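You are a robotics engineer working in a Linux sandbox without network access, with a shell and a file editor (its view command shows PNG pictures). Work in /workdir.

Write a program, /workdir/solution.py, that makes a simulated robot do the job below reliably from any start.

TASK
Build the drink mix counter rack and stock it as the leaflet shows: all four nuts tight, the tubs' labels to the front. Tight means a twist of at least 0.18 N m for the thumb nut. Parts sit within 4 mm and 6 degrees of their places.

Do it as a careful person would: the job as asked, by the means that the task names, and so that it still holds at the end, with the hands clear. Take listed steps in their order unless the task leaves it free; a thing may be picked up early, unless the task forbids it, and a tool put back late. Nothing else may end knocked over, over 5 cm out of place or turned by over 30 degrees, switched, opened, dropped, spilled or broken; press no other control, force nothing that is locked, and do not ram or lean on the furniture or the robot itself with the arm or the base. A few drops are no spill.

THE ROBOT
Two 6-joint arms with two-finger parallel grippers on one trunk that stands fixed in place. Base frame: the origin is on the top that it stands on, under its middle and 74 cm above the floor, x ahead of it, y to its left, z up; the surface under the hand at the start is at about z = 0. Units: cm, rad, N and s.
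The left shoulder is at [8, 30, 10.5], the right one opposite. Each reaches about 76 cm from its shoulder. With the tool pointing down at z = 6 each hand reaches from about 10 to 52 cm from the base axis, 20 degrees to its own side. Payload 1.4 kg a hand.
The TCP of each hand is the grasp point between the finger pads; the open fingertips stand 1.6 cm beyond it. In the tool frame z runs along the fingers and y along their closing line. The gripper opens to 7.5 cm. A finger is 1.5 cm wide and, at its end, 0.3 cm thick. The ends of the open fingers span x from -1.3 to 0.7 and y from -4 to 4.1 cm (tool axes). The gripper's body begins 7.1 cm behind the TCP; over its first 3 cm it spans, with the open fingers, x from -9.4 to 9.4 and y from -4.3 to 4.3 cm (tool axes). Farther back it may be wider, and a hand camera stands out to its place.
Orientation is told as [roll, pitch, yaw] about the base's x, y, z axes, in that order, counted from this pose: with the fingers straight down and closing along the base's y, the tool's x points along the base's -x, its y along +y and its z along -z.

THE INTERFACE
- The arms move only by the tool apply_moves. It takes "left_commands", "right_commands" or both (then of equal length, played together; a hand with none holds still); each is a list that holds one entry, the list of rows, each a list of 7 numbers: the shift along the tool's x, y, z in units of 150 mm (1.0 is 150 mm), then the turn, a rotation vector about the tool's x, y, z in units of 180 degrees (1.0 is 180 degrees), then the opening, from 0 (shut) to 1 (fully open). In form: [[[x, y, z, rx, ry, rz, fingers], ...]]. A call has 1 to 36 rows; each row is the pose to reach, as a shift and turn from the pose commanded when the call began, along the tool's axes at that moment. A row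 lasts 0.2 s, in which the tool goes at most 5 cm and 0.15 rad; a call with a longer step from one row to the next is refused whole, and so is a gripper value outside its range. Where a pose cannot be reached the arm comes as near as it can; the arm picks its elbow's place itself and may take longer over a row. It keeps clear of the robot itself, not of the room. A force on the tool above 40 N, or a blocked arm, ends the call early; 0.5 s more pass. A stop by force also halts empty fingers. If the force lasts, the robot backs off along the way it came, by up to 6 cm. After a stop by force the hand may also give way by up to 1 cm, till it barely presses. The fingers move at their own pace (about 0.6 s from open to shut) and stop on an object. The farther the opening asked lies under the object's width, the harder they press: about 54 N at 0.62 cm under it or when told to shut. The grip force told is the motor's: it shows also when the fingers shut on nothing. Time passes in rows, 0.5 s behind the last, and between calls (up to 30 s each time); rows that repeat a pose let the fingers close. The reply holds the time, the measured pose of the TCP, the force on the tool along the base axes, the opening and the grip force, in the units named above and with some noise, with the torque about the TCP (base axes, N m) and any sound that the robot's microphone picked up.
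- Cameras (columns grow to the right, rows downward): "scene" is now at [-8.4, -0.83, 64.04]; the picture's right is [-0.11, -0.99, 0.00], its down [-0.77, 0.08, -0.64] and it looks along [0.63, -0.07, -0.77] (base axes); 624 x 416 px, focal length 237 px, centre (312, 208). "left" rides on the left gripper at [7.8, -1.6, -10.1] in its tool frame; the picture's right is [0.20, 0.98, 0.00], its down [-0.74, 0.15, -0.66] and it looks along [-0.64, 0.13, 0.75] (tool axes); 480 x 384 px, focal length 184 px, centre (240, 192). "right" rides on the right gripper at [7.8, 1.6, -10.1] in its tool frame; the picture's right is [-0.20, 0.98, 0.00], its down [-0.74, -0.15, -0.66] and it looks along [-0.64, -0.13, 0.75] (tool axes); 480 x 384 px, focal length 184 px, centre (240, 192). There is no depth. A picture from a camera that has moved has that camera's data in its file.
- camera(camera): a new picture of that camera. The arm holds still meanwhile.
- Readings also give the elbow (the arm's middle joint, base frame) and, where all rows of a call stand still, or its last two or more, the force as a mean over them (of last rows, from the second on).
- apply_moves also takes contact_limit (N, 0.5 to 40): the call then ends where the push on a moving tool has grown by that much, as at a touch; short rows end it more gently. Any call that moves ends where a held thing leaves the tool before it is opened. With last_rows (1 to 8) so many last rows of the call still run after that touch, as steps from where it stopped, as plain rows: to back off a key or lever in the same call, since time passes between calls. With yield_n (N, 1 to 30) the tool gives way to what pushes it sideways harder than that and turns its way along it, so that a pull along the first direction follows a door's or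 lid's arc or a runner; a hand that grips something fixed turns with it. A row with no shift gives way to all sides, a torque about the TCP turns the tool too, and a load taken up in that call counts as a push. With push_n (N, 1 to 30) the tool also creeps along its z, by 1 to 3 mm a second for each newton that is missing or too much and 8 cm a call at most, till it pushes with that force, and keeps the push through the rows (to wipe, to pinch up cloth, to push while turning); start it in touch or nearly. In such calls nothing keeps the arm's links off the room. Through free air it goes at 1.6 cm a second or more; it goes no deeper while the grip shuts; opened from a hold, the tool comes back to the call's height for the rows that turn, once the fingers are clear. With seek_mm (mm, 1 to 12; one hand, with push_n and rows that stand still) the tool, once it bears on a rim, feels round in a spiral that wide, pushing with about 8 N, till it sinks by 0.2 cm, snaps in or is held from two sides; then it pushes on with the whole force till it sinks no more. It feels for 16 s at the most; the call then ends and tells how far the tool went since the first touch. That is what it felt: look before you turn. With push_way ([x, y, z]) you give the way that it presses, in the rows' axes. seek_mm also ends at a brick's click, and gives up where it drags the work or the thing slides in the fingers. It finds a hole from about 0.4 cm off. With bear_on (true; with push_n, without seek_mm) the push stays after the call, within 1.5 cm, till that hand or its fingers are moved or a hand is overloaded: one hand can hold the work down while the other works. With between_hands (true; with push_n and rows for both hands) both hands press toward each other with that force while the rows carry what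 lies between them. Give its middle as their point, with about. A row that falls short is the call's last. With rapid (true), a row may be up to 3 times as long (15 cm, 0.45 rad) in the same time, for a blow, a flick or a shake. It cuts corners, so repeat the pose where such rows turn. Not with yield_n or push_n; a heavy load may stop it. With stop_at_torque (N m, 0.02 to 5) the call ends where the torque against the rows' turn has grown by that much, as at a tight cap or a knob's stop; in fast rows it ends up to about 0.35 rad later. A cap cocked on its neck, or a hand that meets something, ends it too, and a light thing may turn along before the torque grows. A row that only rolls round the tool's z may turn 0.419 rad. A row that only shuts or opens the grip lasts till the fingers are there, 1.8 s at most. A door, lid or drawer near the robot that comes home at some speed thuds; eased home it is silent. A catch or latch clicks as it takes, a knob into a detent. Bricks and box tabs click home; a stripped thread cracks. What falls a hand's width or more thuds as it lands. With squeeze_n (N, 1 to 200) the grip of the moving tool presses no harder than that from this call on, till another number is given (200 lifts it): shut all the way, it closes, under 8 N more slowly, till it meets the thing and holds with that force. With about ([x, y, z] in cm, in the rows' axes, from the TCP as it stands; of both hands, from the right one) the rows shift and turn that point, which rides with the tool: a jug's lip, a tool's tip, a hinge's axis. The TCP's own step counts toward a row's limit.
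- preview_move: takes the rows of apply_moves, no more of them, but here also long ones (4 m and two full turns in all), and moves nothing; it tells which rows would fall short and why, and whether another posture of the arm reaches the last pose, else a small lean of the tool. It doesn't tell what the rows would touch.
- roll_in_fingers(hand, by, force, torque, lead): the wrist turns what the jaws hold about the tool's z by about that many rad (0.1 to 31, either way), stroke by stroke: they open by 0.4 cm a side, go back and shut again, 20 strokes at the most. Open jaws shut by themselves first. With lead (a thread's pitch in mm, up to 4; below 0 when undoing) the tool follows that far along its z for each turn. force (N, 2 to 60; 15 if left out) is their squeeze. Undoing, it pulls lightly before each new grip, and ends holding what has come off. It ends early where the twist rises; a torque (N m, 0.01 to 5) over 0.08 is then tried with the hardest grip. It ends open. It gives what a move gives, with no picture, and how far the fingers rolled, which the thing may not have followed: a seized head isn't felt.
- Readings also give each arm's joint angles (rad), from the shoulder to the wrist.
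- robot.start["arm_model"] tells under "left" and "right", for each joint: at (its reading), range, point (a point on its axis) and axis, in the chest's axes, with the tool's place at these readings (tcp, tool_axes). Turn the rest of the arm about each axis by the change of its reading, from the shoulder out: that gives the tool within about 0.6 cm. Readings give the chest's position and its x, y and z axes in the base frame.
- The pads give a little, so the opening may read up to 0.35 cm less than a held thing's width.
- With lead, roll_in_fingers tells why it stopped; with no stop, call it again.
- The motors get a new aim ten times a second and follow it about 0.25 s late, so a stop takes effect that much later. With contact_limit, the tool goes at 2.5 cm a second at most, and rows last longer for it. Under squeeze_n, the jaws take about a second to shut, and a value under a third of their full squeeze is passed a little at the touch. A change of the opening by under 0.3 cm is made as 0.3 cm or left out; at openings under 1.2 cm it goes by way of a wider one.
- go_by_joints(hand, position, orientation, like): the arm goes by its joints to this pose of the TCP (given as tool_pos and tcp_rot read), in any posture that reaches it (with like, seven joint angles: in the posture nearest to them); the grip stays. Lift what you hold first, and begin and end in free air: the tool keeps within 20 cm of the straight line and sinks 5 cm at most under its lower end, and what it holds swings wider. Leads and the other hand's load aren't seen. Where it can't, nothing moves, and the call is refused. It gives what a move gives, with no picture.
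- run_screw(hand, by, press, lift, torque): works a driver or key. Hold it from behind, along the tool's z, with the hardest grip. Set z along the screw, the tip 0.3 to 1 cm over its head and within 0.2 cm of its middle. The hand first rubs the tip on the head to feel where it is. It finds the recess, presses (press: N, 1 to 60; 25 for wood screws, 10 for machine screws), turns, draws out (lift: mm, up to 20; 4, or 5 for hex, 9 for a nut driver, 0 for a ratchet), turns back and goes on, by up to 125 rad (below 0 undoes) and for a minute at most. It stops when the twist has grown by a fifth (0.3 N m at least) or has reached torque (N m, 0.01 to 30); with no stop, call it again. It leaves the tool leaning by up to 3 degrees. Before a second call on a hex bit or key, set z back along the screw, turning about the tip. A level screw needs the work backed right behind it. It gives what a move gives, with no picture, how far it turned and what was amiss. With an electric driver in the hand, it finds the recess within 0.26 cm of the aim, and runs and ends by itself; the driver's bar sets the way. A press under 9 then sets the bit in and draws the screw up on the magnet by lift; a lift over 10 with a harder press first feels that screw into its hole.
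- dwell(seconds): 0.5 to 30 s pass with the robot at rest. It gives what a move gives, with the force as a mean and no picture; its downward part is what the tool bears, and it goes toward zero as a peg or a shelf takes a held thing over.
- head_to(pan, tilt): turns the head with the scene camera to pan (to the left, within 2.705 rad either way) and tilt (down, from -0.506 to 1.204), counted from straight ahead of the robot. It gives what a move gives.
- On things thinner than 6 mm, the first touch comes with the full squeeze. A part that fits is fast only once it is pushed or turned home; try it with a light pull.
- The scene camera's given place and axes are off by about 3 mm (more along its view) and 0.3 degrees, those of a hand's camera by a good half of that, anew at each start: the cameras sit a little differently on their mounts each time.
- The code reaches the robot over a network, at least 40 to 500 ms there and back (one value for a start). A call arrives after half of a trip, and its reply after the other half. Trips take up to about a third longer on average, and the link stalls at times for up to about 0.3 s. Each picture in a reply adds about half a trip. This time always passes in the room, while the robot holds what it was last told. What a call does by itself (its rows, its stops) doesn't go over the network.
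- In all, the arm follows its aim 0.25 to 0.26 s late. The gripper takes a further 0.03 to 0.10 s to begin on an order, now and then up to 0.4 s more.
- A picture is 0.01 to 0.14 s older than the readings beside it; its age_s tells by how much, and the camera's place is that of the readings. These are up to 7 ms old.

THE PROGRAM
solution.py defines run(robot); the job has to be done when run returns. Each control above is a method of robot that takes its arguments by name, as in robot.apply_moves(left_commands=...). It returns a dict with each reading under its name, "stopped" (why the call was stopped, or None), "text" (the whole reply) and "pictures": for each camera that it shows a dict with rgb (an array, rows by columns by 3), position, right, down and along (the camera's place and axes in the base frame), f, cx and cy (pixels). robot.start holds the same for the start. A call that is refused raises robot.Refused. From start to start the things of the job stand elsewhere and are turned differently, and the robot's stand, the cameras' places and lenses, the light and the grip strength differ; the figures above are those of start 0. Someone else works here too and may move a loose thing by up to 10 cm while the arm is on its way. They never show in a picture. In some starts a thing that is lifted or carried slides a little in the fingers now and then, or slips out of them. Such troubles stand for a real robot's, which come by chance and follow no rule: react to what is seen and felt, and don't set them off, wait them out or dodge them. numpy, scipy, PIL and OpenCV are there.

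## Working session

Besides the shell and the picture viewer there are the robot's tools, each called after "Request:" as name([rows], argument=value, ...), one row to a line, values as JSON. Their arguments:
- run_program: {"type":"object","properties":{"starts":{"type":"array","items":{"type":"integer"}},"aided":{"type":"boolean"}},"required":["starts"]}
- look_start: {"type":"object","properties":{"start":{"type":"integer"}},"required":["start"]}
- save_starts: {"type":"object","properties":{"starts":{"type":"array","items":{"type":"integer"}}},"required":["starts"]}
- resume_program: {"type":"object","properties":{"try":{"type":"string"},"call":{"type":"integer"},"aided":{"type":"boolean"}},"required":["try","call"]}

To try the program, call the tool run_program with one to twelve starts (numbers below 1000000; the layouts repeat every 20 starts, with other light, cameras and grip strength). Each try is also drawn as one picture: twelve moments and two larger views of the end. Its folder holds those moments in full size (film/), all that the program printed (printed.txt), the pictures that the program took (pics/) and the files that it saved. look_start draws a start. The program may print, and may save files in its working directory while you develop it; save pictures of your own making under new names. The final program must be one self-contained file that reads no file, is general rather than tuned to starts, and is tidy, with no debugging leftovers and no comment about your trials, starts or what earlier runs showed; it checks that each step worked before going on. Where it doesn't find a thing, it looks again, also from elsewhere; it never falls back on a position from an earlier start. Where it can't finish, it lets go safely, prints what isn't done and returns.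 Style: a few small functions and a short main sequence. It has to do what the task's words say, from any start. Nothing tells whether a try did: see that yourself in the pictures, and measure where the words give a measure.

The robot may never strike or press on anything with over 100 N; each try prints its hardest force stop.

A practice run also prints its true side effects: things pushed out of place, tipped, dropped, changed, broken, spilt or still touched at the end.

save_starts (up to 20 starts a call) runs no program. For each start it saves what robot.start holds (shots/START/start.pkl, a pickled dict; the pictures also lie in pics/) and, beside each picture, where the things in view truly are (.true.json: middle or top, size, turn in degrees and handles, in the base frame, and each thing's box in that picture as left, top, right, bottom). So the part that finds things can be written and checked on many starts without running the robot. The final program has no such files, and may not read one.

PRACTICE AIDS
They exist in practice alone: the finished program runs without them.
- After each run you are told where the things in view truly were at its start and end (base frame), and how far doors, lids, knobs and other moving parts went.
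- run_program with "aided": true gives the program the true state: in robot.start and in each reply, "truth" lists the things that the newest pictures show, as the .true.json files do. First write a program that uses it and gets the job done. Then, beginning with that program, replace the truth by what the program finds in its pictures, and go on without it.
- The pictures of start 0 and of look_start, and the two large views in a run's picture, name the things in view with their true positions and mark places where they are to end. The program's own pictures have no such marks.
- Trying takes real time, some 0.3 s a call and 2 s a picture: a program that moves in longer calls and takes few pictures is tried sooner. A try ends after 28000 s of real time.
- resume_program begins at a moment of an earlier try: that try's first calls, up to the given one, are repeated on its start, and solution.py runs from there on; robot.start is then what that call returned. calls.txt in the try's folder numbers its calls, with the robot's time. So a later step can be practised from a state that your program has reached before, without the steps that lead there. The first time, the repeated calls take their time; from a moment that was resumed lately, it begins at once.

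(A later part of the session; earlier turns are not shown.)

```bash
cd /workdir && ls && wc -l src/* && ls runs | tail -5 && cat tools/build.sh
```

```text
dev
o001.jpg
o002.jpg
o003.jpg
o004.jpg
o005.jpg
o006.jpg
o007.jpg
o008.jpg
o009.jpg
o010.jpg
o011.jpg
o012.jpg
o013.jpg
o014.jpg
o015.jpg
o016.jpg
o017.jpg
o018.jpg
o019.jpg
o020.jpg
o021.jpg
pics
runs
shots
solution.py
src
start0
tools
view
   255 src/a_shapes.py
   370 src/b_belief.py
   325 src/c_arm.py
   240 src/d_world.py
   226 src/e_find.py
   430 src/f_handle.py
   231 src/g_steps.py
   180 src/h_build.py
    96 src/i_nuts.py
    43 src/j_tubs.py
   115 src/k_main.py
  2511 total
038_start112
039_start107
039_start109
039_start111
039_start114
#!/bin/bash
# build.sh [dev files...] -> solution.py
cd /workdir
cat src/[a-z]_*.py "$@" > solution.py
cp solution.py tools/sol.py
```

```bash
cd /workdir && cat src/a_shapes.py src/b_belief.py
```

```text
"""Builds the drink mix counter rack and stocks it.

Lengths are in cm and angles in rad; a pose is a 4 x 4 matrix, a twist is (shift, turn). One Kalman filter holds
the calibration of arms and cameras and the poses of all parts; every picture updates it by the parts' edges.
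"""
import contextlib
import functools
import itertools
from typing import NamedTuple

import cv2
import numpy as np
from scipy.ndimage import gaussian_filter1d
from scipy.sparse.csgraph import dijkstra
from scipy.spatial import KDTree
from scipy.spatial.distance import cdist
from scipy.spatial.transform import Rotation

DEG = np.pi / 180
RANDOM = np.random.default_rng(0)
norm = np.linalg.norm


class Trouble(Exception):
    """A step did not work."""


# ---------------------------------------------------------------- poses

def pose(axes=np.eye(3), place=(0, 0, 0)):
    T = np.eye(4)
    T[:3, :3], T[:3, 3] = axes, place
    return T


def shift(x=0, y=0, z=0):
    return pose(place=(x, y, z))


def turn(x=0, y=0, z=0):
    return pose(Rotation.from_rotvec([x, y, z]).as_matrix())


def planar(x, y, yaw, z=0):
    return shift(x, y, z) @ turn(z=yaw)


def inv(T):
    return pose(T[:3, :3].T, -T[:3, :3].T @ T[:3, 3])


def carry(T, points):
    return np.asarray(points, float) @ T[:3, :3].T + T[:3, 3]


def planar_each(x, y, yaw):
    poses = np.tile(np.eye(4), (len(x), 1, 1))
    poses[:, 0, 3], poses[:, 1, 3] = x, y
    poses[:, :3, :3] = Rotation.from_rotvec(np.outer(yaw, (0, 0, 1))).as_matrix()
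    return poses


def carry_each(poses, points):
    return points @ poses[:, :3, :3].transpose(0, 2, 1) + poses[:, None, :3, 3]


def from_twist(v):
    return shift(*v[:3]) @ turn(*v[3:])


def to_twist(T):
    return np.r_[T[:3, 3], Rotation.from_matrix(T[:3, :3]).as_rotvec()]


def between(A, B, part):
    return A @ from_twist(part * to_twist(inv(A) @ B))


def cross_matrix(v):
    return np.cross(np.eye(3), v)


def adjoint(T):
    """Turns a twist in T's axes into one in the outer frame."""
    R = T[:3, :3]
    return np.block([[R, cross_matrix(T[:3, 3]) @ R], [np.zeros((3, 3)), R]])


def yaw_of(T):
    return np.arctan2(T[1, 0], T[0, 0])


def lean_of(T):
    return np.arccos(np.clip(T[2, 2], -1, 1))


def wrap(angle):
    return (angle + np.pi) % (2 * np.pi) - np.pi


def spread(cm, degrees):
    """Six standard deviations from one or three for the shift and one or three for the turn."""
    return np.r_[np.broadcast_to(cm, 3), np.broadcast_to(degrees, 3) * DEG]


DOWN = pose(np.diag([-1.0, 1, -1]))


def pointing(place, yaw, pitch=0.0, roll=0.0):
    """A tool pose: fingers down, the camera's side away from `yaw`, tips swung toward `yaw` by `pitch`."""
    return shift(*place) @ turn(z=yaw) @ turn(x=roll) @ turn(y=-pitch) @ DOWN


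# ---------------------------------------------------------------- the parts' shapes

class Shape:
    """Boxes (x, y, z ranges), upright rounds (x, y, radius, bottom, top) and hole rims (x, y, radius, z).
    At the height of the seam, the rounds' ends do not show as edges."""

    def __init__(self, boxes=(), rounds=(), rims=(), seam=None, spacing=1.6):
        boxes = np.array(boxes, float).reshape(-1, 3, 2)
        self.low, self.high = boxes.min(2), boxes.max(2)
        self.rounds, self.round = list(rounds), not len(boxes)
        blocks = [(*(low + high) / 2, *(high - low) / 2, 0) for low, high in zip(self.low, self.high)]
        blocks += [(x, y, (bottom + top) / 2, 0, 0, (top - bottom) / 2, r) for x, y, r, bottom, top in rounds]
        self.blocks = np.float32(blocks).T[..., None].copy()
        circles = [*rims, *[(x, y, r, z) for x, y, r, *ends in rounds if r > 0.5 for z in ends if z != seam]]
        pieces = [*self.box_edges(), *[piece for circle in circles for piece in self.circle_edges(*circle)]]
        self.middles, self.halves = np.array(pieces).transpose(1, 0, 2)
        self.points = self.filling(spacing)
        self.centre = (self.middles.min(0) + self.middles.max(0)) / 2
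        self.radius = norm(self.middles - self.centre, axis=1).max() + 0.5

    def box_edges(self):
        """Short pieces (middle, half vector) of those box edges that are edges of the whole."""
        for low, high, axis in [(l, h, a) for l, h in zip(self.low, self.high) for a in range(3)]:
            along, u, v = np.roll(np.eye(3), -axis, 0)
            size = high - low
            count = max(1, round(size[axis]))
            half = along * size / count / 2
            around = np.array([[t * half + 0.02 * (i * u + j * v) for i in (-1, 1) for j in (-1, 1)]
                               for t in (-0.7, 0.7)])
            for i, j, k in itertools.product((0, 1), (0, 1), range(count)):
                middle = low + size * (i * u + j * v) + half * (2 * k + 1)
                probes = (middle + around)[:, :, None]
                filled = ((probes > self.low) & (probes < self.high)).all(3).any(2).sum(1)
                if (filled % 2).all():
                    yield middle, half

    @staticmethod
    def circle_edges(x, y, r, z):
        count = 24 if r > 1 else 12
        for a in np.arange(count) * 2 * np.pi / count:
            yield (x + r * np.cos(a), y + r * np.sin(a), z), np.array([-np.sin(a), np.cos(a), 0]) * r * np.pi / count

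    def edges(self, eye):
        """All edge pieces, with the rounds' outlines as they show from the eye."""
        middles, halves = [self.middles], [self.halves]
        for x, y, r, bottom, top in self.rounds:
            away = eye[:2] - (x, y)
            sides = np.arctan2(away[1], away[0]) + np.array([-1, 1]) * np.arccos(min(1, r / norm(away)))
            count = max(2, round(top - bottom + 1))
            heights = bottom + (np.arange(count) + 0.5) / count * (top - bottom)
            middles.append([(x + r * np.cos(a), y + r * np.sin(a), z) for a in sides for z in heights])
            halves.append([(0, 0, (top - bottom) / count / 2)] * (2 * count))
        return np.concatenate(middles), np.concatenate(halves)

    def hides(self, eye, points, skin=0.015):
        """Which points the shape hides from the eye."""
        rays = points - eye
        rays[abs(rays) < 1e-9] = 1e-9
        a, b = (self.low + skin - eye) / rays[:, None], (self.high - skin - eye) / rays[:, None]
        enter, leave = np.minimum(a, b).max(2), np.maximum(a, b).min(2)
        hidden = ((enter < leave) & (enter < 1) & (leave > 0)).any(1)
        for x, y, r, bottom, top in self.rounds:
            start = eye[:2] - (x, y)
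            square, mixed = (rays[:, :2] ** 2).sum(1), rays[:, :2] @ start
            root = np.sqrt(np.maximum(mixed ** 2 - square * (start @ start - (r - 2 * skin) ** 2), 0))
            a, b = (bottom + skin - eye[2]) / rays[:, 2], (top - skin - eye[2]) / rays[:, 2]
            enter = np.maximum((-mixed - root) / square, np.minimum(a, b))
            leave = np.minimum((-mixed + root) / square, np.maximum(a, b))
            hidden |= (enter < leave) & (enter < 1) & (leave > 0)
        return hidden

    def distance(self, points):
        """From each point to the shape; below zero inside."""
        def combined(a, b):
            return np.sqrt(np.maximum(a, 0) ** 2 + np.maximum(b, 0) ** 2) + np.minimum(np.maximum(a, b), 0)

        x, y, z = abs(np.float32(points.T)[:, None] - self.blocks[:3]) - self.blocks[3:6]
        return combined(combined(x, y) - self.blocks[6], z).min(0)

    def filling(self, spacing):
        """Points that stand for the shape when it is moved among others."""
        grids = [itertools.product(*[np.linspace(a, b, int((b - a) / spacing) + 2) for a, b in zip(low, high)])
                 for low, high in zip(self.low, self.high)]
        walls = [(x + r * np.cos(a), y + r * np.sin(a), z) for x, y, r, *ends in self.rounds
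                 for a in np.arange(8) * np.pi / 4 for z in np.linspace(*ends, 3)]
        points = np.array([*itertools.chain(*grids), *self.middles, *walls])
        return points[np.unique(np.round(points / spacing * 1.3), axis=0, return_index=True)[1]]


# The rack's axes: x across it, y from the orange front edge to the back, z up. Origins lie in the bottom faces.
SPAN = 10.7
PLATE, CHANNEL_TOP, CHANNEL_Y = 1.0, 2.6, 0.28
STEPS = {"lower": (-4.8, 3.6), "upper": (2.62, 10.2)}
STUD = 1.7
SLOT_Y, SLOT_BOTTOM, POST_TOP = 7.62, 16.7, 19.4
SHELF_FLOOR, POCKET = 0.4, 5.35
NOTCH, SIGN_HEIGHT = 1.2, 7.2
NUT_HEIGHT, TUB_HEIGHT = 1.5, 6.2
BAR = (-0.59, 0.59)

SHAPES = {
    "base": Shape([[(-12.5, 12.5), (-9.25, 9.75), (0, PLATE)], [(-12.35, 12.35), (-9.75, -9.25), (0, PLATE)]]
                  + [[(x + side * 0.77, x + side * 1.05), (-8.7, 9.25), (0.5, CHANNEL_TOP)]
                     for x in (-SPAN, SPAN) for side in (-1, 1)]
                  + [[(x - 1.05, x + 1.05), ends, (0.5, CHANNEL_TOP)]
                     for x in (-SPAN, SPAN) for ends in ((-8.7, -8.4), (8.95, 9.25))]),
    "frame": Shape([[BAR, (-8.5, 8.5), (0, 1.8)], [BAR, (-8.5, 1.12), (0, STEPS["lower"][1])],
                    [BAR, (-0.68, 1.12), (0, STEPS["upper"][1])], [BAR, (-0.68, 8.5), (8.42, STEPS["upper"][1])],
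                    [BAR, (6.74, 8.5), (0, SLOT_BOTTOM)], [BAR, (6.74, SLOT_Y - 0.24), (0, POST_TOP)],
                    [BAR, (SLOT_Y + 0.24, 8.5), (0, POST_TOP)]],
                   rounds=[(0, y, 0.27, z, z + STUD) for y, z in STEPS.values()]),
    "shelf": Shape([[(-12.5, 12.5), (-2.8, 2.8), (0, SHELF_FLOOR)]]
                   + [[(-8.46, 8.46), (side * 2.45, side * 2.8), (0, 1.79)] for side in (-1, 1)]
                   + [[(x - 0.14, x + 0.14), (-2.7, 2.7), (0, 1.2)] for x in (-7.95, -2.74, 2.74, 7.95)],
                   rims=[(x, 0, 0.36, SHELF_FLOOR) for x in (-SPAN, SPAN)]),
    "sign": Shape([[(-12.5, 12.5), (-0.19, 0.19), (NOTCH, SIGN_HEIGHT)],
                   [(-9.92, 9.92), (-0.19, 0.19), (0, SIGN_HEIGHT)]]),
    "nut": Shape(rounds=[(0, 0, 1.27, 0.51, NUT_HEIGHT), (0, 0, 0.69, 0, 0.51)], rims=[(0, 0, 0.28, NUT_HEIGHT)]),
    "tub": Shape(rounds=[(0, 0, 2.02, 0, 4.44), (0, 0, 2.13, 4.44, TUB_HEIGHT)], seam=4.44),
    "holder": Shape([[(-7.05, 7.05), (-9.5, 9.5), (0, 0.9)]]
                    + [[(x + side * gap, x + side * (gap + 0.58)), (-8.35, 8.35), (0, 2.58)]
                       for x, gap in ((-5.22, 0.4), (0, 0.8), (5.22, 0.8)) for side in (-1, 1)]),
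}


def channel(side):
    """A frame's pose in the base."""
    return shift(side * SPAN, CHANNEL_Y, PLATE)


# The turns in which a part can lie on the table, first the usual one. A nut that is left at 104 degrees tips on.
RESTS = {"base": [turn()], "holder": [turn()], "shelf": [turn()], "sign": [],
         "frame": [turn(y=side * np.pi / 2) for side in (1, -1)],
         "nut": [turn(x=-tilt * DEG) for tilt in (0, 41.5, 90, 104, 180)], "tub": [turn(), turn(x=-88.6 * DEG)]}


def resting(shape, rest):
    return shift(z=-carry(rest, shape.middles)[:, 2].min()) @ rest


def upright(T):
    return lean_of(T) < 15 * DEG


# ---------------------------------------------------------------- what is known, and how well

class Belief:
    """The filter's covariance. Each member keeps its own mean, and has `slots`, `mean` and `nudge`."""

    def __init__(self):
        self.cov = np.zeros((0, 0))
        self.members = []

    def join(self, member, sigma):
        first = len(self.cov)
        self.cov = np.pad(self.cov, (0, len(sigma)))
        self.members.append(member)
        slots = np.arange(first, len(self.cov))
        self.loosen(slots, sigma)
        return slots

    def loosen(self, slots, sigma, keep=1.0):
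        self.cov[slots] *= np.reshape(keep, (-1, 1))
        self.cov[:, slots] *= keep
        self.cov[slots, slots] += np.square(sigma)

    def means(self):
        return [member.mean for member in self.members]

    def set_means(self, means, change=None):
        for member, mean in zip(self.members, means):
            member.mean = mean
            if change is not None:
                member.nudge(change[member.slots])

    def measure(self, H, surprise, sigma):
        gain = self.cov @ H.T @ np.linalg.inv(H @ self.cov @ H.T + np.diag(np.square(sigma)))
        self.set_means(self.means(), gain @ surprise)
        self.shrink(gain @ H @ self.cov)

    def shrink(self, amount):
        self.cov -= (amount + amount.T) / 2


class Thing:
    """A part, whose pose is kept in its parent's frame: the table's (None), a hand's or another part's."""

    def __init__(self, belief, kind, local, play, parent=None, flavour=None):
        self.belief, self.kind, self.flavour, self.parent = belief, kind, flavour, parent
        self.shape, self.mean, self.play = SHAPES[kind], local, play
        self.slots = belief.join(self, play)
        self.placed, self.missing, self.confirmed, self.clues, self.seat = False, True, False, 0.0, None

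    def __str__(self):
        return f"{self.flavour} {self.kind}" if self.flavour else self.kind

    @property
    def lost(self):
        return self.missing or isinstance(self.parent, Thing) and self.parent.lost

    def nudge(self, change):
        if change.any():
            self.mean = self.mean @ from_twist(change)

    def pose(self):
        return self.parent.pose() @ self.mean if self.parent else self.mean

    def place(self):
        return self.pose()[:3, 3]

    def jacobian(self):
        J = self.parent.jacobian() if self.parent else np.zeros((6, len(self.belief.cov)))
        J[:, self.slots] += adjoint(self.pose())
        return J

    def relative_jacobian(self, other):
        """How this part's twist against another member, in its own axes, hangs on the filter's state."""
        return adjoint(inv(self.pose())) @ (self.jacobian() - (other.jacobian() if other else 0))

    def doubt(self):
        """How unsure its place in its parent is, in cm."""
        variances = np.diag(self.belief.cov)[self.slots]
        return np.sqrt(variances[:3].sum() + variances[3:].sum() * self.shape.radius ** 2 * (not self.shape.round))

    def rides_on(self, other):
        return self is other or isinstance(self.parent, Thing) and self.parent.rides_on(other) or self.parent is other

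    def attach(self, parent):
        change = np.eye(len(self.belief.cov))
        change[self.slots] = self.relative_jacobian(parent)
        self.belief.cov = change @ self.belief.cov @ change.T
        self.mean = inv(parent.pose()) @ self.pose() if parent else self.pose()
        self.parent = parent

    def clasp(self, arm, grasp, play):
        """The fingers have shut on it, which centres it between them and squares its flat faces."""
        self.attach(arm)
        self.play = play
        self.loosen(play)
        H = np.zeros((6, len(self.belief.cov)))
        H[:, self.slots] = adjoint(inv(grasp))
        rows = [1] if self.shape.round else [1, 3, 5]
        self.belief.measure(H[rows], -to_twist(self.mean @ grasp)[rows], spread(0.05, 0.5)[rows])

    def loosen(self, sigma):
        """It may have moved: about the fingers' pads if it is held, else about its own origin."""
        root = (adjoint(inv(self.mean)) if isinstance(self.parent, Arm) else np.eye(6)) * sigma
        self.belief.cov[np.ix_(self.slots, self.slots)] += root @ root.T

    def put(self, parent, local, sigma):
        """Forgets where it was."""
        self.parent, self.mean = parent, local
        self.belief.loosen(self.slots, sigma, keep=0.0)

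    def pin(self, local, sigma):
        """Tells the filter where it must lie; a sigma may be huge where nothing is known."""
        H = np.zeros((6, len(self.belief.cov)))
        H[:, self.slots] = np.eye(6)
        self.belief.measure(H, to_twist(inv(self.mean) @ local), sigma)

    def rest_on(self, floor):
        """Tells the filter that its lowest edge lies on a floor of that height; a frame may lean on something."""
        points = carry(self.pose(), self.shape.middles)
        lowest = points[points[:, 2].argmin()]
        H = np.r_[0, 0, 1, lowest[1], -lowest[0], 0] @ self.jacobian()
        self.belief.measure(H[None], [floor - lowest[2]], [0.1 if self.shape.round else 1.0])


class Head:
    """The scene camera, a little off its given pose."""
    side = "scene"

    def __init__(self, belief):
        self.belief, self.mean, self.given = belief, np.zeros(6), np.eye(4)
        self.slots = belief.join(self, spread((0.3, 0.3, 0.5), 0.3))

    def nudge(self, change):
        self.mean = self.mean + change

    def view(self, picture):
        self.given = given_pose(picture)
        return View(picture, self)

    def camera_pose(self):
        return self.given @ from_twist(self.mean)

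    def camera_jacobian(self):
        J = np.zeros((6, len(self.belief.cov)))
        J[:, self.slots] = adjoint(self.camera_pose())
        return J


# ---------------------------------------------------------------- pictures

FITS = 0.55


def given_pose(picture):
    axes = Rotation.from_matrix(np.array([picture["right"], picture["down"], picture["along"]]).T)
    return pose(axes.as_matrix(), picture["position"])


class Lens:
    def __init__(self, picture):
        self.focal = picture["f"]
        self.centre = np.array([picture["cx"], picture["cy"]]) - 0.5
        self.height, self.width = picture["rgb"].shape[:2]

    def project(self, points):
        return points[..., :2] / np.maximum(points[..., 2:], 0.5) * self.focal + self.centre

    def rays(self, pixels):
        pixels = np.atleast_2d(pixels)
        return np.c_[(pixels - self.centre) / self.focal, np.ones(len(pixels))]

    def index(self, pixels):
        whole = np.rint(pixels).astype(int)
        return np.clip(whole[..., 1], 0, self.height - 1), np.clip(whole[..., 0], 0, self.width - 1)

    def open_part(self, hulls=()):
        """A mask of the picture without its border and without the hulls (points in the camera's frame)."""
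        mask = np.zeros((self.height, self.width), np.uint8)
        for hull in hulls:
            cv2.fillConvexPoly(mask, cv2.convexHull(np.rint(self.project(hull)).astype(np.int32)), 1)
        mask = cv2.dilate(mask, np.ones((7, 7)))
        mask[:3] = mask[-3:] = mask[:, :3] = mask[:, -3:] = 1
        return mask == 0


class View(Lens):
    """A picture, ready for looking up edges."""
    BINS = 12

    def __init__(self, picture, owner, hulls=()):
        super().__init__(picture)
        self.owner, self.free, self.rgb = owner, self.open_part(hulls), picture["rgb"]
        self.smooth = cv2.GaussianBlur(self.rgb.astype(np.float32), (0, 0), 0.6)
        gain = 19 / (cv2.GaussianBlur(self.smooth.mean(2), (0, 0), 4)[..., None] + 50)
        self.slope_x, self.slope_y = cv2.Sobel(self.smooth, -1, 1, 0) * gain, cv2.Sobel(self.smooth, -1, 0, 1) * gain
        self.edge_maps = None

    def edge_distance(self, pixels, tangents):
        """How far each pixel lies from an edge that runs along its tangent."""
        if self.edge_maps is None:
            x, y = self.slope_x, self.slope_y
            xx, xy, yy = (cv2.GaussianBlur((a * b).mean(2), (0, 0), 0.7) for a, b in ((x, x), (x, y), (y, y)))
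            angle, size = np.arctan2(2 * xy, xx - yy) / 2, 10 * np.sqrt(np.hypot(xx - yy, 2 * xy))
            edges = cv2.Canny((size * np.cos(angle)).astype(np.int16), (size * np.sin(angle)).astype(np.int16),
                              30, 60, L2gradient=True) > 0
            alike = [edges & self.free & (abs(np.sin(angle - k * np.pi / self.BINS)) < 0.25) for k in range(self.BINS)]
            self.edge_maps = np.array([cv2.distanceTransform(np.uint8(~e), cv2.DIST_L2, 3) for e in alike])
        bins = np.rint(np.arctan2(tangents[..., 0], -tangents[..., 1]) * self.BINS / np.pi).astype(int) % self.BINS
        return self.edge_maps[(bins, *self.index(pixels))]

    def mismatch(self, pixels, tangents, cap):
        """From 0 to 1: how badly each set of edge pieces (the last axis) fits the picture."""
        cost = np.minimum(self.edge_distance(pixels, tangents) / cap, 1)
        return np.where(self.free[self.index(pixels)], cost, 0.65).mean(-1)

    def nearest_edges(self, pixels, tangents, reach):
        """For each edge piece: its normal, the way along that to an edge of the picture, and a weight."""
        normals = np.c_[-tangents[:, 1], tangents[:, 0]] / norm(tangents, axis=1)[:, None]
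        steps = np.arange(-reach - 0.5, reach + 0.6, 0.5)
        probes = (pixels[:, None, None] + steps[:, None, None] * normals[:, None, None]
                  + np.array([[-0.75], [-0.25], [0.25], [0.75]]) * tangents[:, None, None])
        probes = probes.astype(np.float32).reshape(len(pixels), -1, 2)
        slope = sum(cv2.remap(part, probes, None, cv2.INTER_CUBIC) * normals[:, k, None, None]
                    for k, part in enumerate((self.slope_x, self.slope_y)))
        size = np.sqrt((slope.reshape(len(pixels), -1, 4, 3).mean(2) ** 2).mean(2))
        before, at, after = size[:, :-2], size[:, 1:-1], size[:, 2:]
        merit = (at > before) * (at >= after) * (at > 2.5) * at / (at + 12) * np.exp(-1.5 * (steps[1:-1] / reach) ** 2)
        best = np.arange(len(pixels)), merit.argmax(1)
        found = merit[best] > 0
        bend = np.minimum(before[best] - 2 * at[best] + after[best], -1e-6)
        way = steps[best[1] + 1] + 0.25 * (before[best] - after[best]) / bend
        return normals, way * found, found * at[best] / (at[best] + 8)


def hidden(eye, points, solids, balls):
    """Which points lie behind one of the solids (shape, pose) or balls (x, y, z, radius)."""
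    rays = points - eye
    length = norm(rays, axis=1)
    centres = np.r_[balls[:, :3], np.reshape([carry(T, shape.centre) for shape, T in solids], (-1, 3))] - eye
    radii = np.r_[balls[:, 3], [shape.radius for shape, _ in solids]]
    along = np.clip(rays @ centres.T / length[:, None], 0, length[:, None])
    pierced = (centres ** 2).sum(1) - 2 * along * (rays @ centres.T) / length[:, None] + along ** 2 < radii ** 2
    result = pierced[:, :len(balls)].any(1)
    for (shape, T), near in zip(solids, pierced[:, len(balls):].T):
        near = near & ~result
        if near.any():
            result[near] = shape.hides(carry(inv(T), eye), carry(inv(T), points[near]))
    return result


class Sighting:
    """The edge pieces of one part that a view should show."""

    def __init__(self, view, thing, solids, balls):
        self.view, self.thing = view, thing
        T, eye = thing.pose(), view.owner.camera_pose()[:3, 3]
        self.middles, self.halves = thing.shape.edges(carry(inv(T), eye))
        self.update()
        shown = view.free[view.index(self.pixels)] & (self.points[:, 2] > 3) & (norm(self.tangents, axis=1) > 0.4)
        if shown.any():
            shown[shown] = ~hidden(eye, carry(T, self.middles[shown]), solids, balls)
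        self.middles, self.halves, self.count = self.middles[shown], self.halves[shown], shown.sum()
        self.update()
        self.quality, self.fits = 0.0, False

    def update(self):
        """Projects the pieces, and finds how their pixels go with a twist of the part."""
        M = inv(self.view.owner.camera_pose()) @ self.thing.pose()
        self.points = carry(M, self.middles)
        self.pixels = self.view.project(self.points)
        self.tangents = self.view.project(carry(M, self.middles + self.halves)) - self.pixels
        depth = np.maximum(self.points[:, 2], 0.5)[:, None, None]
        by_shift = (M[:2, :3] - self.points[:, :2, None] / depth * M[2, :3]) * self.view.focal / depth
        self.flow = np.concatenate([by_shift, np.cross(self.middles[:, None], by_shift)], axis=2)

    def by_state(self):
        return adjoint(inv(self.thing.pose())) @ (self.thing.jacobian() - self.view.owner.camera_jacobian())

    def plain(self):
        """Whether enough of the part shows, and near enough, to tell where it has gone."""
        return self.count > 0.3 * len(self.thing.shape.middles) and norm(self.points, axis=1).mean() < 45

    def evidence(self):
        """How much strong edge of the picture the part explains, for its size: about 1 if it is right."""
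        self.update()
        _, way, weight = self.view.nearest_edges(self.pixels, self.tangents, 1.5)
        lengths = norm(self.tangents, axis=1) * norm(self.points, axis=1) / self.view.focal
        return (weight * np.exp(-4 * way ** 2) - 0.25) @ lengths / self.thing.shape.radius

    def slop(self):
        """The error that all pieces share, however many there are."""
        cm = 0.005 + 0.25 * norm(self.points, axis=1).mean() / self.view.focal
        return spread(cm, cm / self.thing.shape.radius / DEG)

    def doubt(self):
        """The expected error of the projection, in pixels."""
        H = self.by_state()
        return np.sqrt(np.einsum("nij,jk,nik->n", self.flow, H @ self.thing.belief.cov @ H.T, self.flow).mean())


def anneal(cost, samples, sigma, cap, rounds=7, crowd=1500):
    """Narrows the samples down to the one of least cost(samples, cap); cap is in pixels and shrinks."""
    for k in range(rounds):
        best = samples[np.argsort(cost(samples, max(2.5, cap * 0.72 ** k)))[:crowd // 40]]
        noise = RANDOM.normal(size=(crowd, len(sigma))) * sigma * 0.35 * 0.66 ** k
        samples = np.r_[best, best[RANDOM.integers(len(best), size=crowd)] + noise]
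    return best[0]


def coarse_fit(belief, sightings):
    """The likely change of state that lays the sightings best on the picture's edges."""
    view, H = sightings[0].view, np.vstack([s.by_state() for s in sightings])
    values, vectors = np.linalg.eigh(H @ belief.cov @ H.T)
    useful = values > 1e-10
    root = vectors[:, useful] * np.sqrt(values[useful])
    flow = np.concatenate([s.flow @ root[6 * k:6 * k + 6] for k, s in enumerate(sightings)])
    some = RANDOM.permutation(len(flow))[:160]
    pixels, tangents = (np.concatenate([getattr(s, name) for s in sightings])[some] for name in ("pixels", "tangents"))
    left, sizes, right = np.linalg.svd(flow[some].reshape(-1, root.shape[1]), full_matrices=False)
    modes = (left * sizes)[:, :7].T

    def cost(z, cap):
        return view.mismatch(pixels + (z @ modes).reshape(len(z), -1, 2), tangents, cap) + 0.003 * (z ** 2).sum(1)

    sigma = np.ones(len(modes))
    z = anneal(cost, RANDOM.normal(size=(5000, len(modes))) * 1.3, sigma, min(14, 2 + sizes[0] / np.sqrt(len(some))))
    return belief.cov @ H.T @ (vectors[:, useful] / np.sqrt(values[useful])) @ right[:7].T @ z


def fit(belief, sight, things, needed=FITS):
    """Updates the filter by the edges of these things, if they show where they may be. `sight` makes a Sighting."""
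    before, change = belief.means(), np.zeros(len(belief.cov))
    sightings = [s for s in map(sight, things) if s.count >= 10]
    if sightings and np.mean([s.doubt() for s in sightings]) > 1.3:
        change = coarse_fit(belief, sightings)
    for stage, reach in enumerate((3, 3, 2, 2, 1.5, 1.5)):
        belief.set_means(before, change)
        if stage in (0, 3):
            sightings = [s for s in map(sight, things) if s.count >= 10]
        if not sightings:
            break
        for s in sightings:
            s.update()
        H = np.vstack([s.by_state() for s in sightings])
        slop = np.diag(np.concatenate([s.slop() for s in sightings]) ** 2)
        prior, so_far = H @ belief.cov @ H.T + slop, H @ change
        edges = [s.view.nearest_edges(s.pixels, s.tangents, reach) for s in sightings]
        step = np.zeros(len(H))
        for _ in range(4):
            information, pull = np.zeros_like(prior), np.zeros(len(H))
            for k, (s, (normals, way, weight)) in enumerate(zip(sightings, edges)):
                own, J = slice(6 * k, 6 * k + 6), np.einsum("ni,nij->nj", normals, s.flow)
                miss = way - J @ step[own]
                s.quality = np.mean((weight > 0) & (abs(miss) < 0.8))
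                weight = 1.5 * weight / (1 + (miss / (0.3 * reach)) ** 2) * (stage < 3 or s.quality > 0.9 * needed)
                information[own, own], pull[own] = J.T * weight @ J, J.T * weight @ way
            blend = np.linalg.inv(np.eye(len(H)) + information @ prior)
            force = blend @ (pull + information @ so_far)
            step = prior @ force - so_far
        change = belief.cov @ H.T @ force
    if sum(s.count for s in sightings if s.quality >= needed) > 0.4 * sum(s.count for s in sightings):
        belief.set_means(before, change)
        belief.shrink(belief.cov @ H.T @ blend @ information @ H @ belief.cov)
        for s in sightings:
            s.fits = s.quality >= needed
    else:
        belief.set_means(before)
    return {s.thing: s for s in sightings}
```

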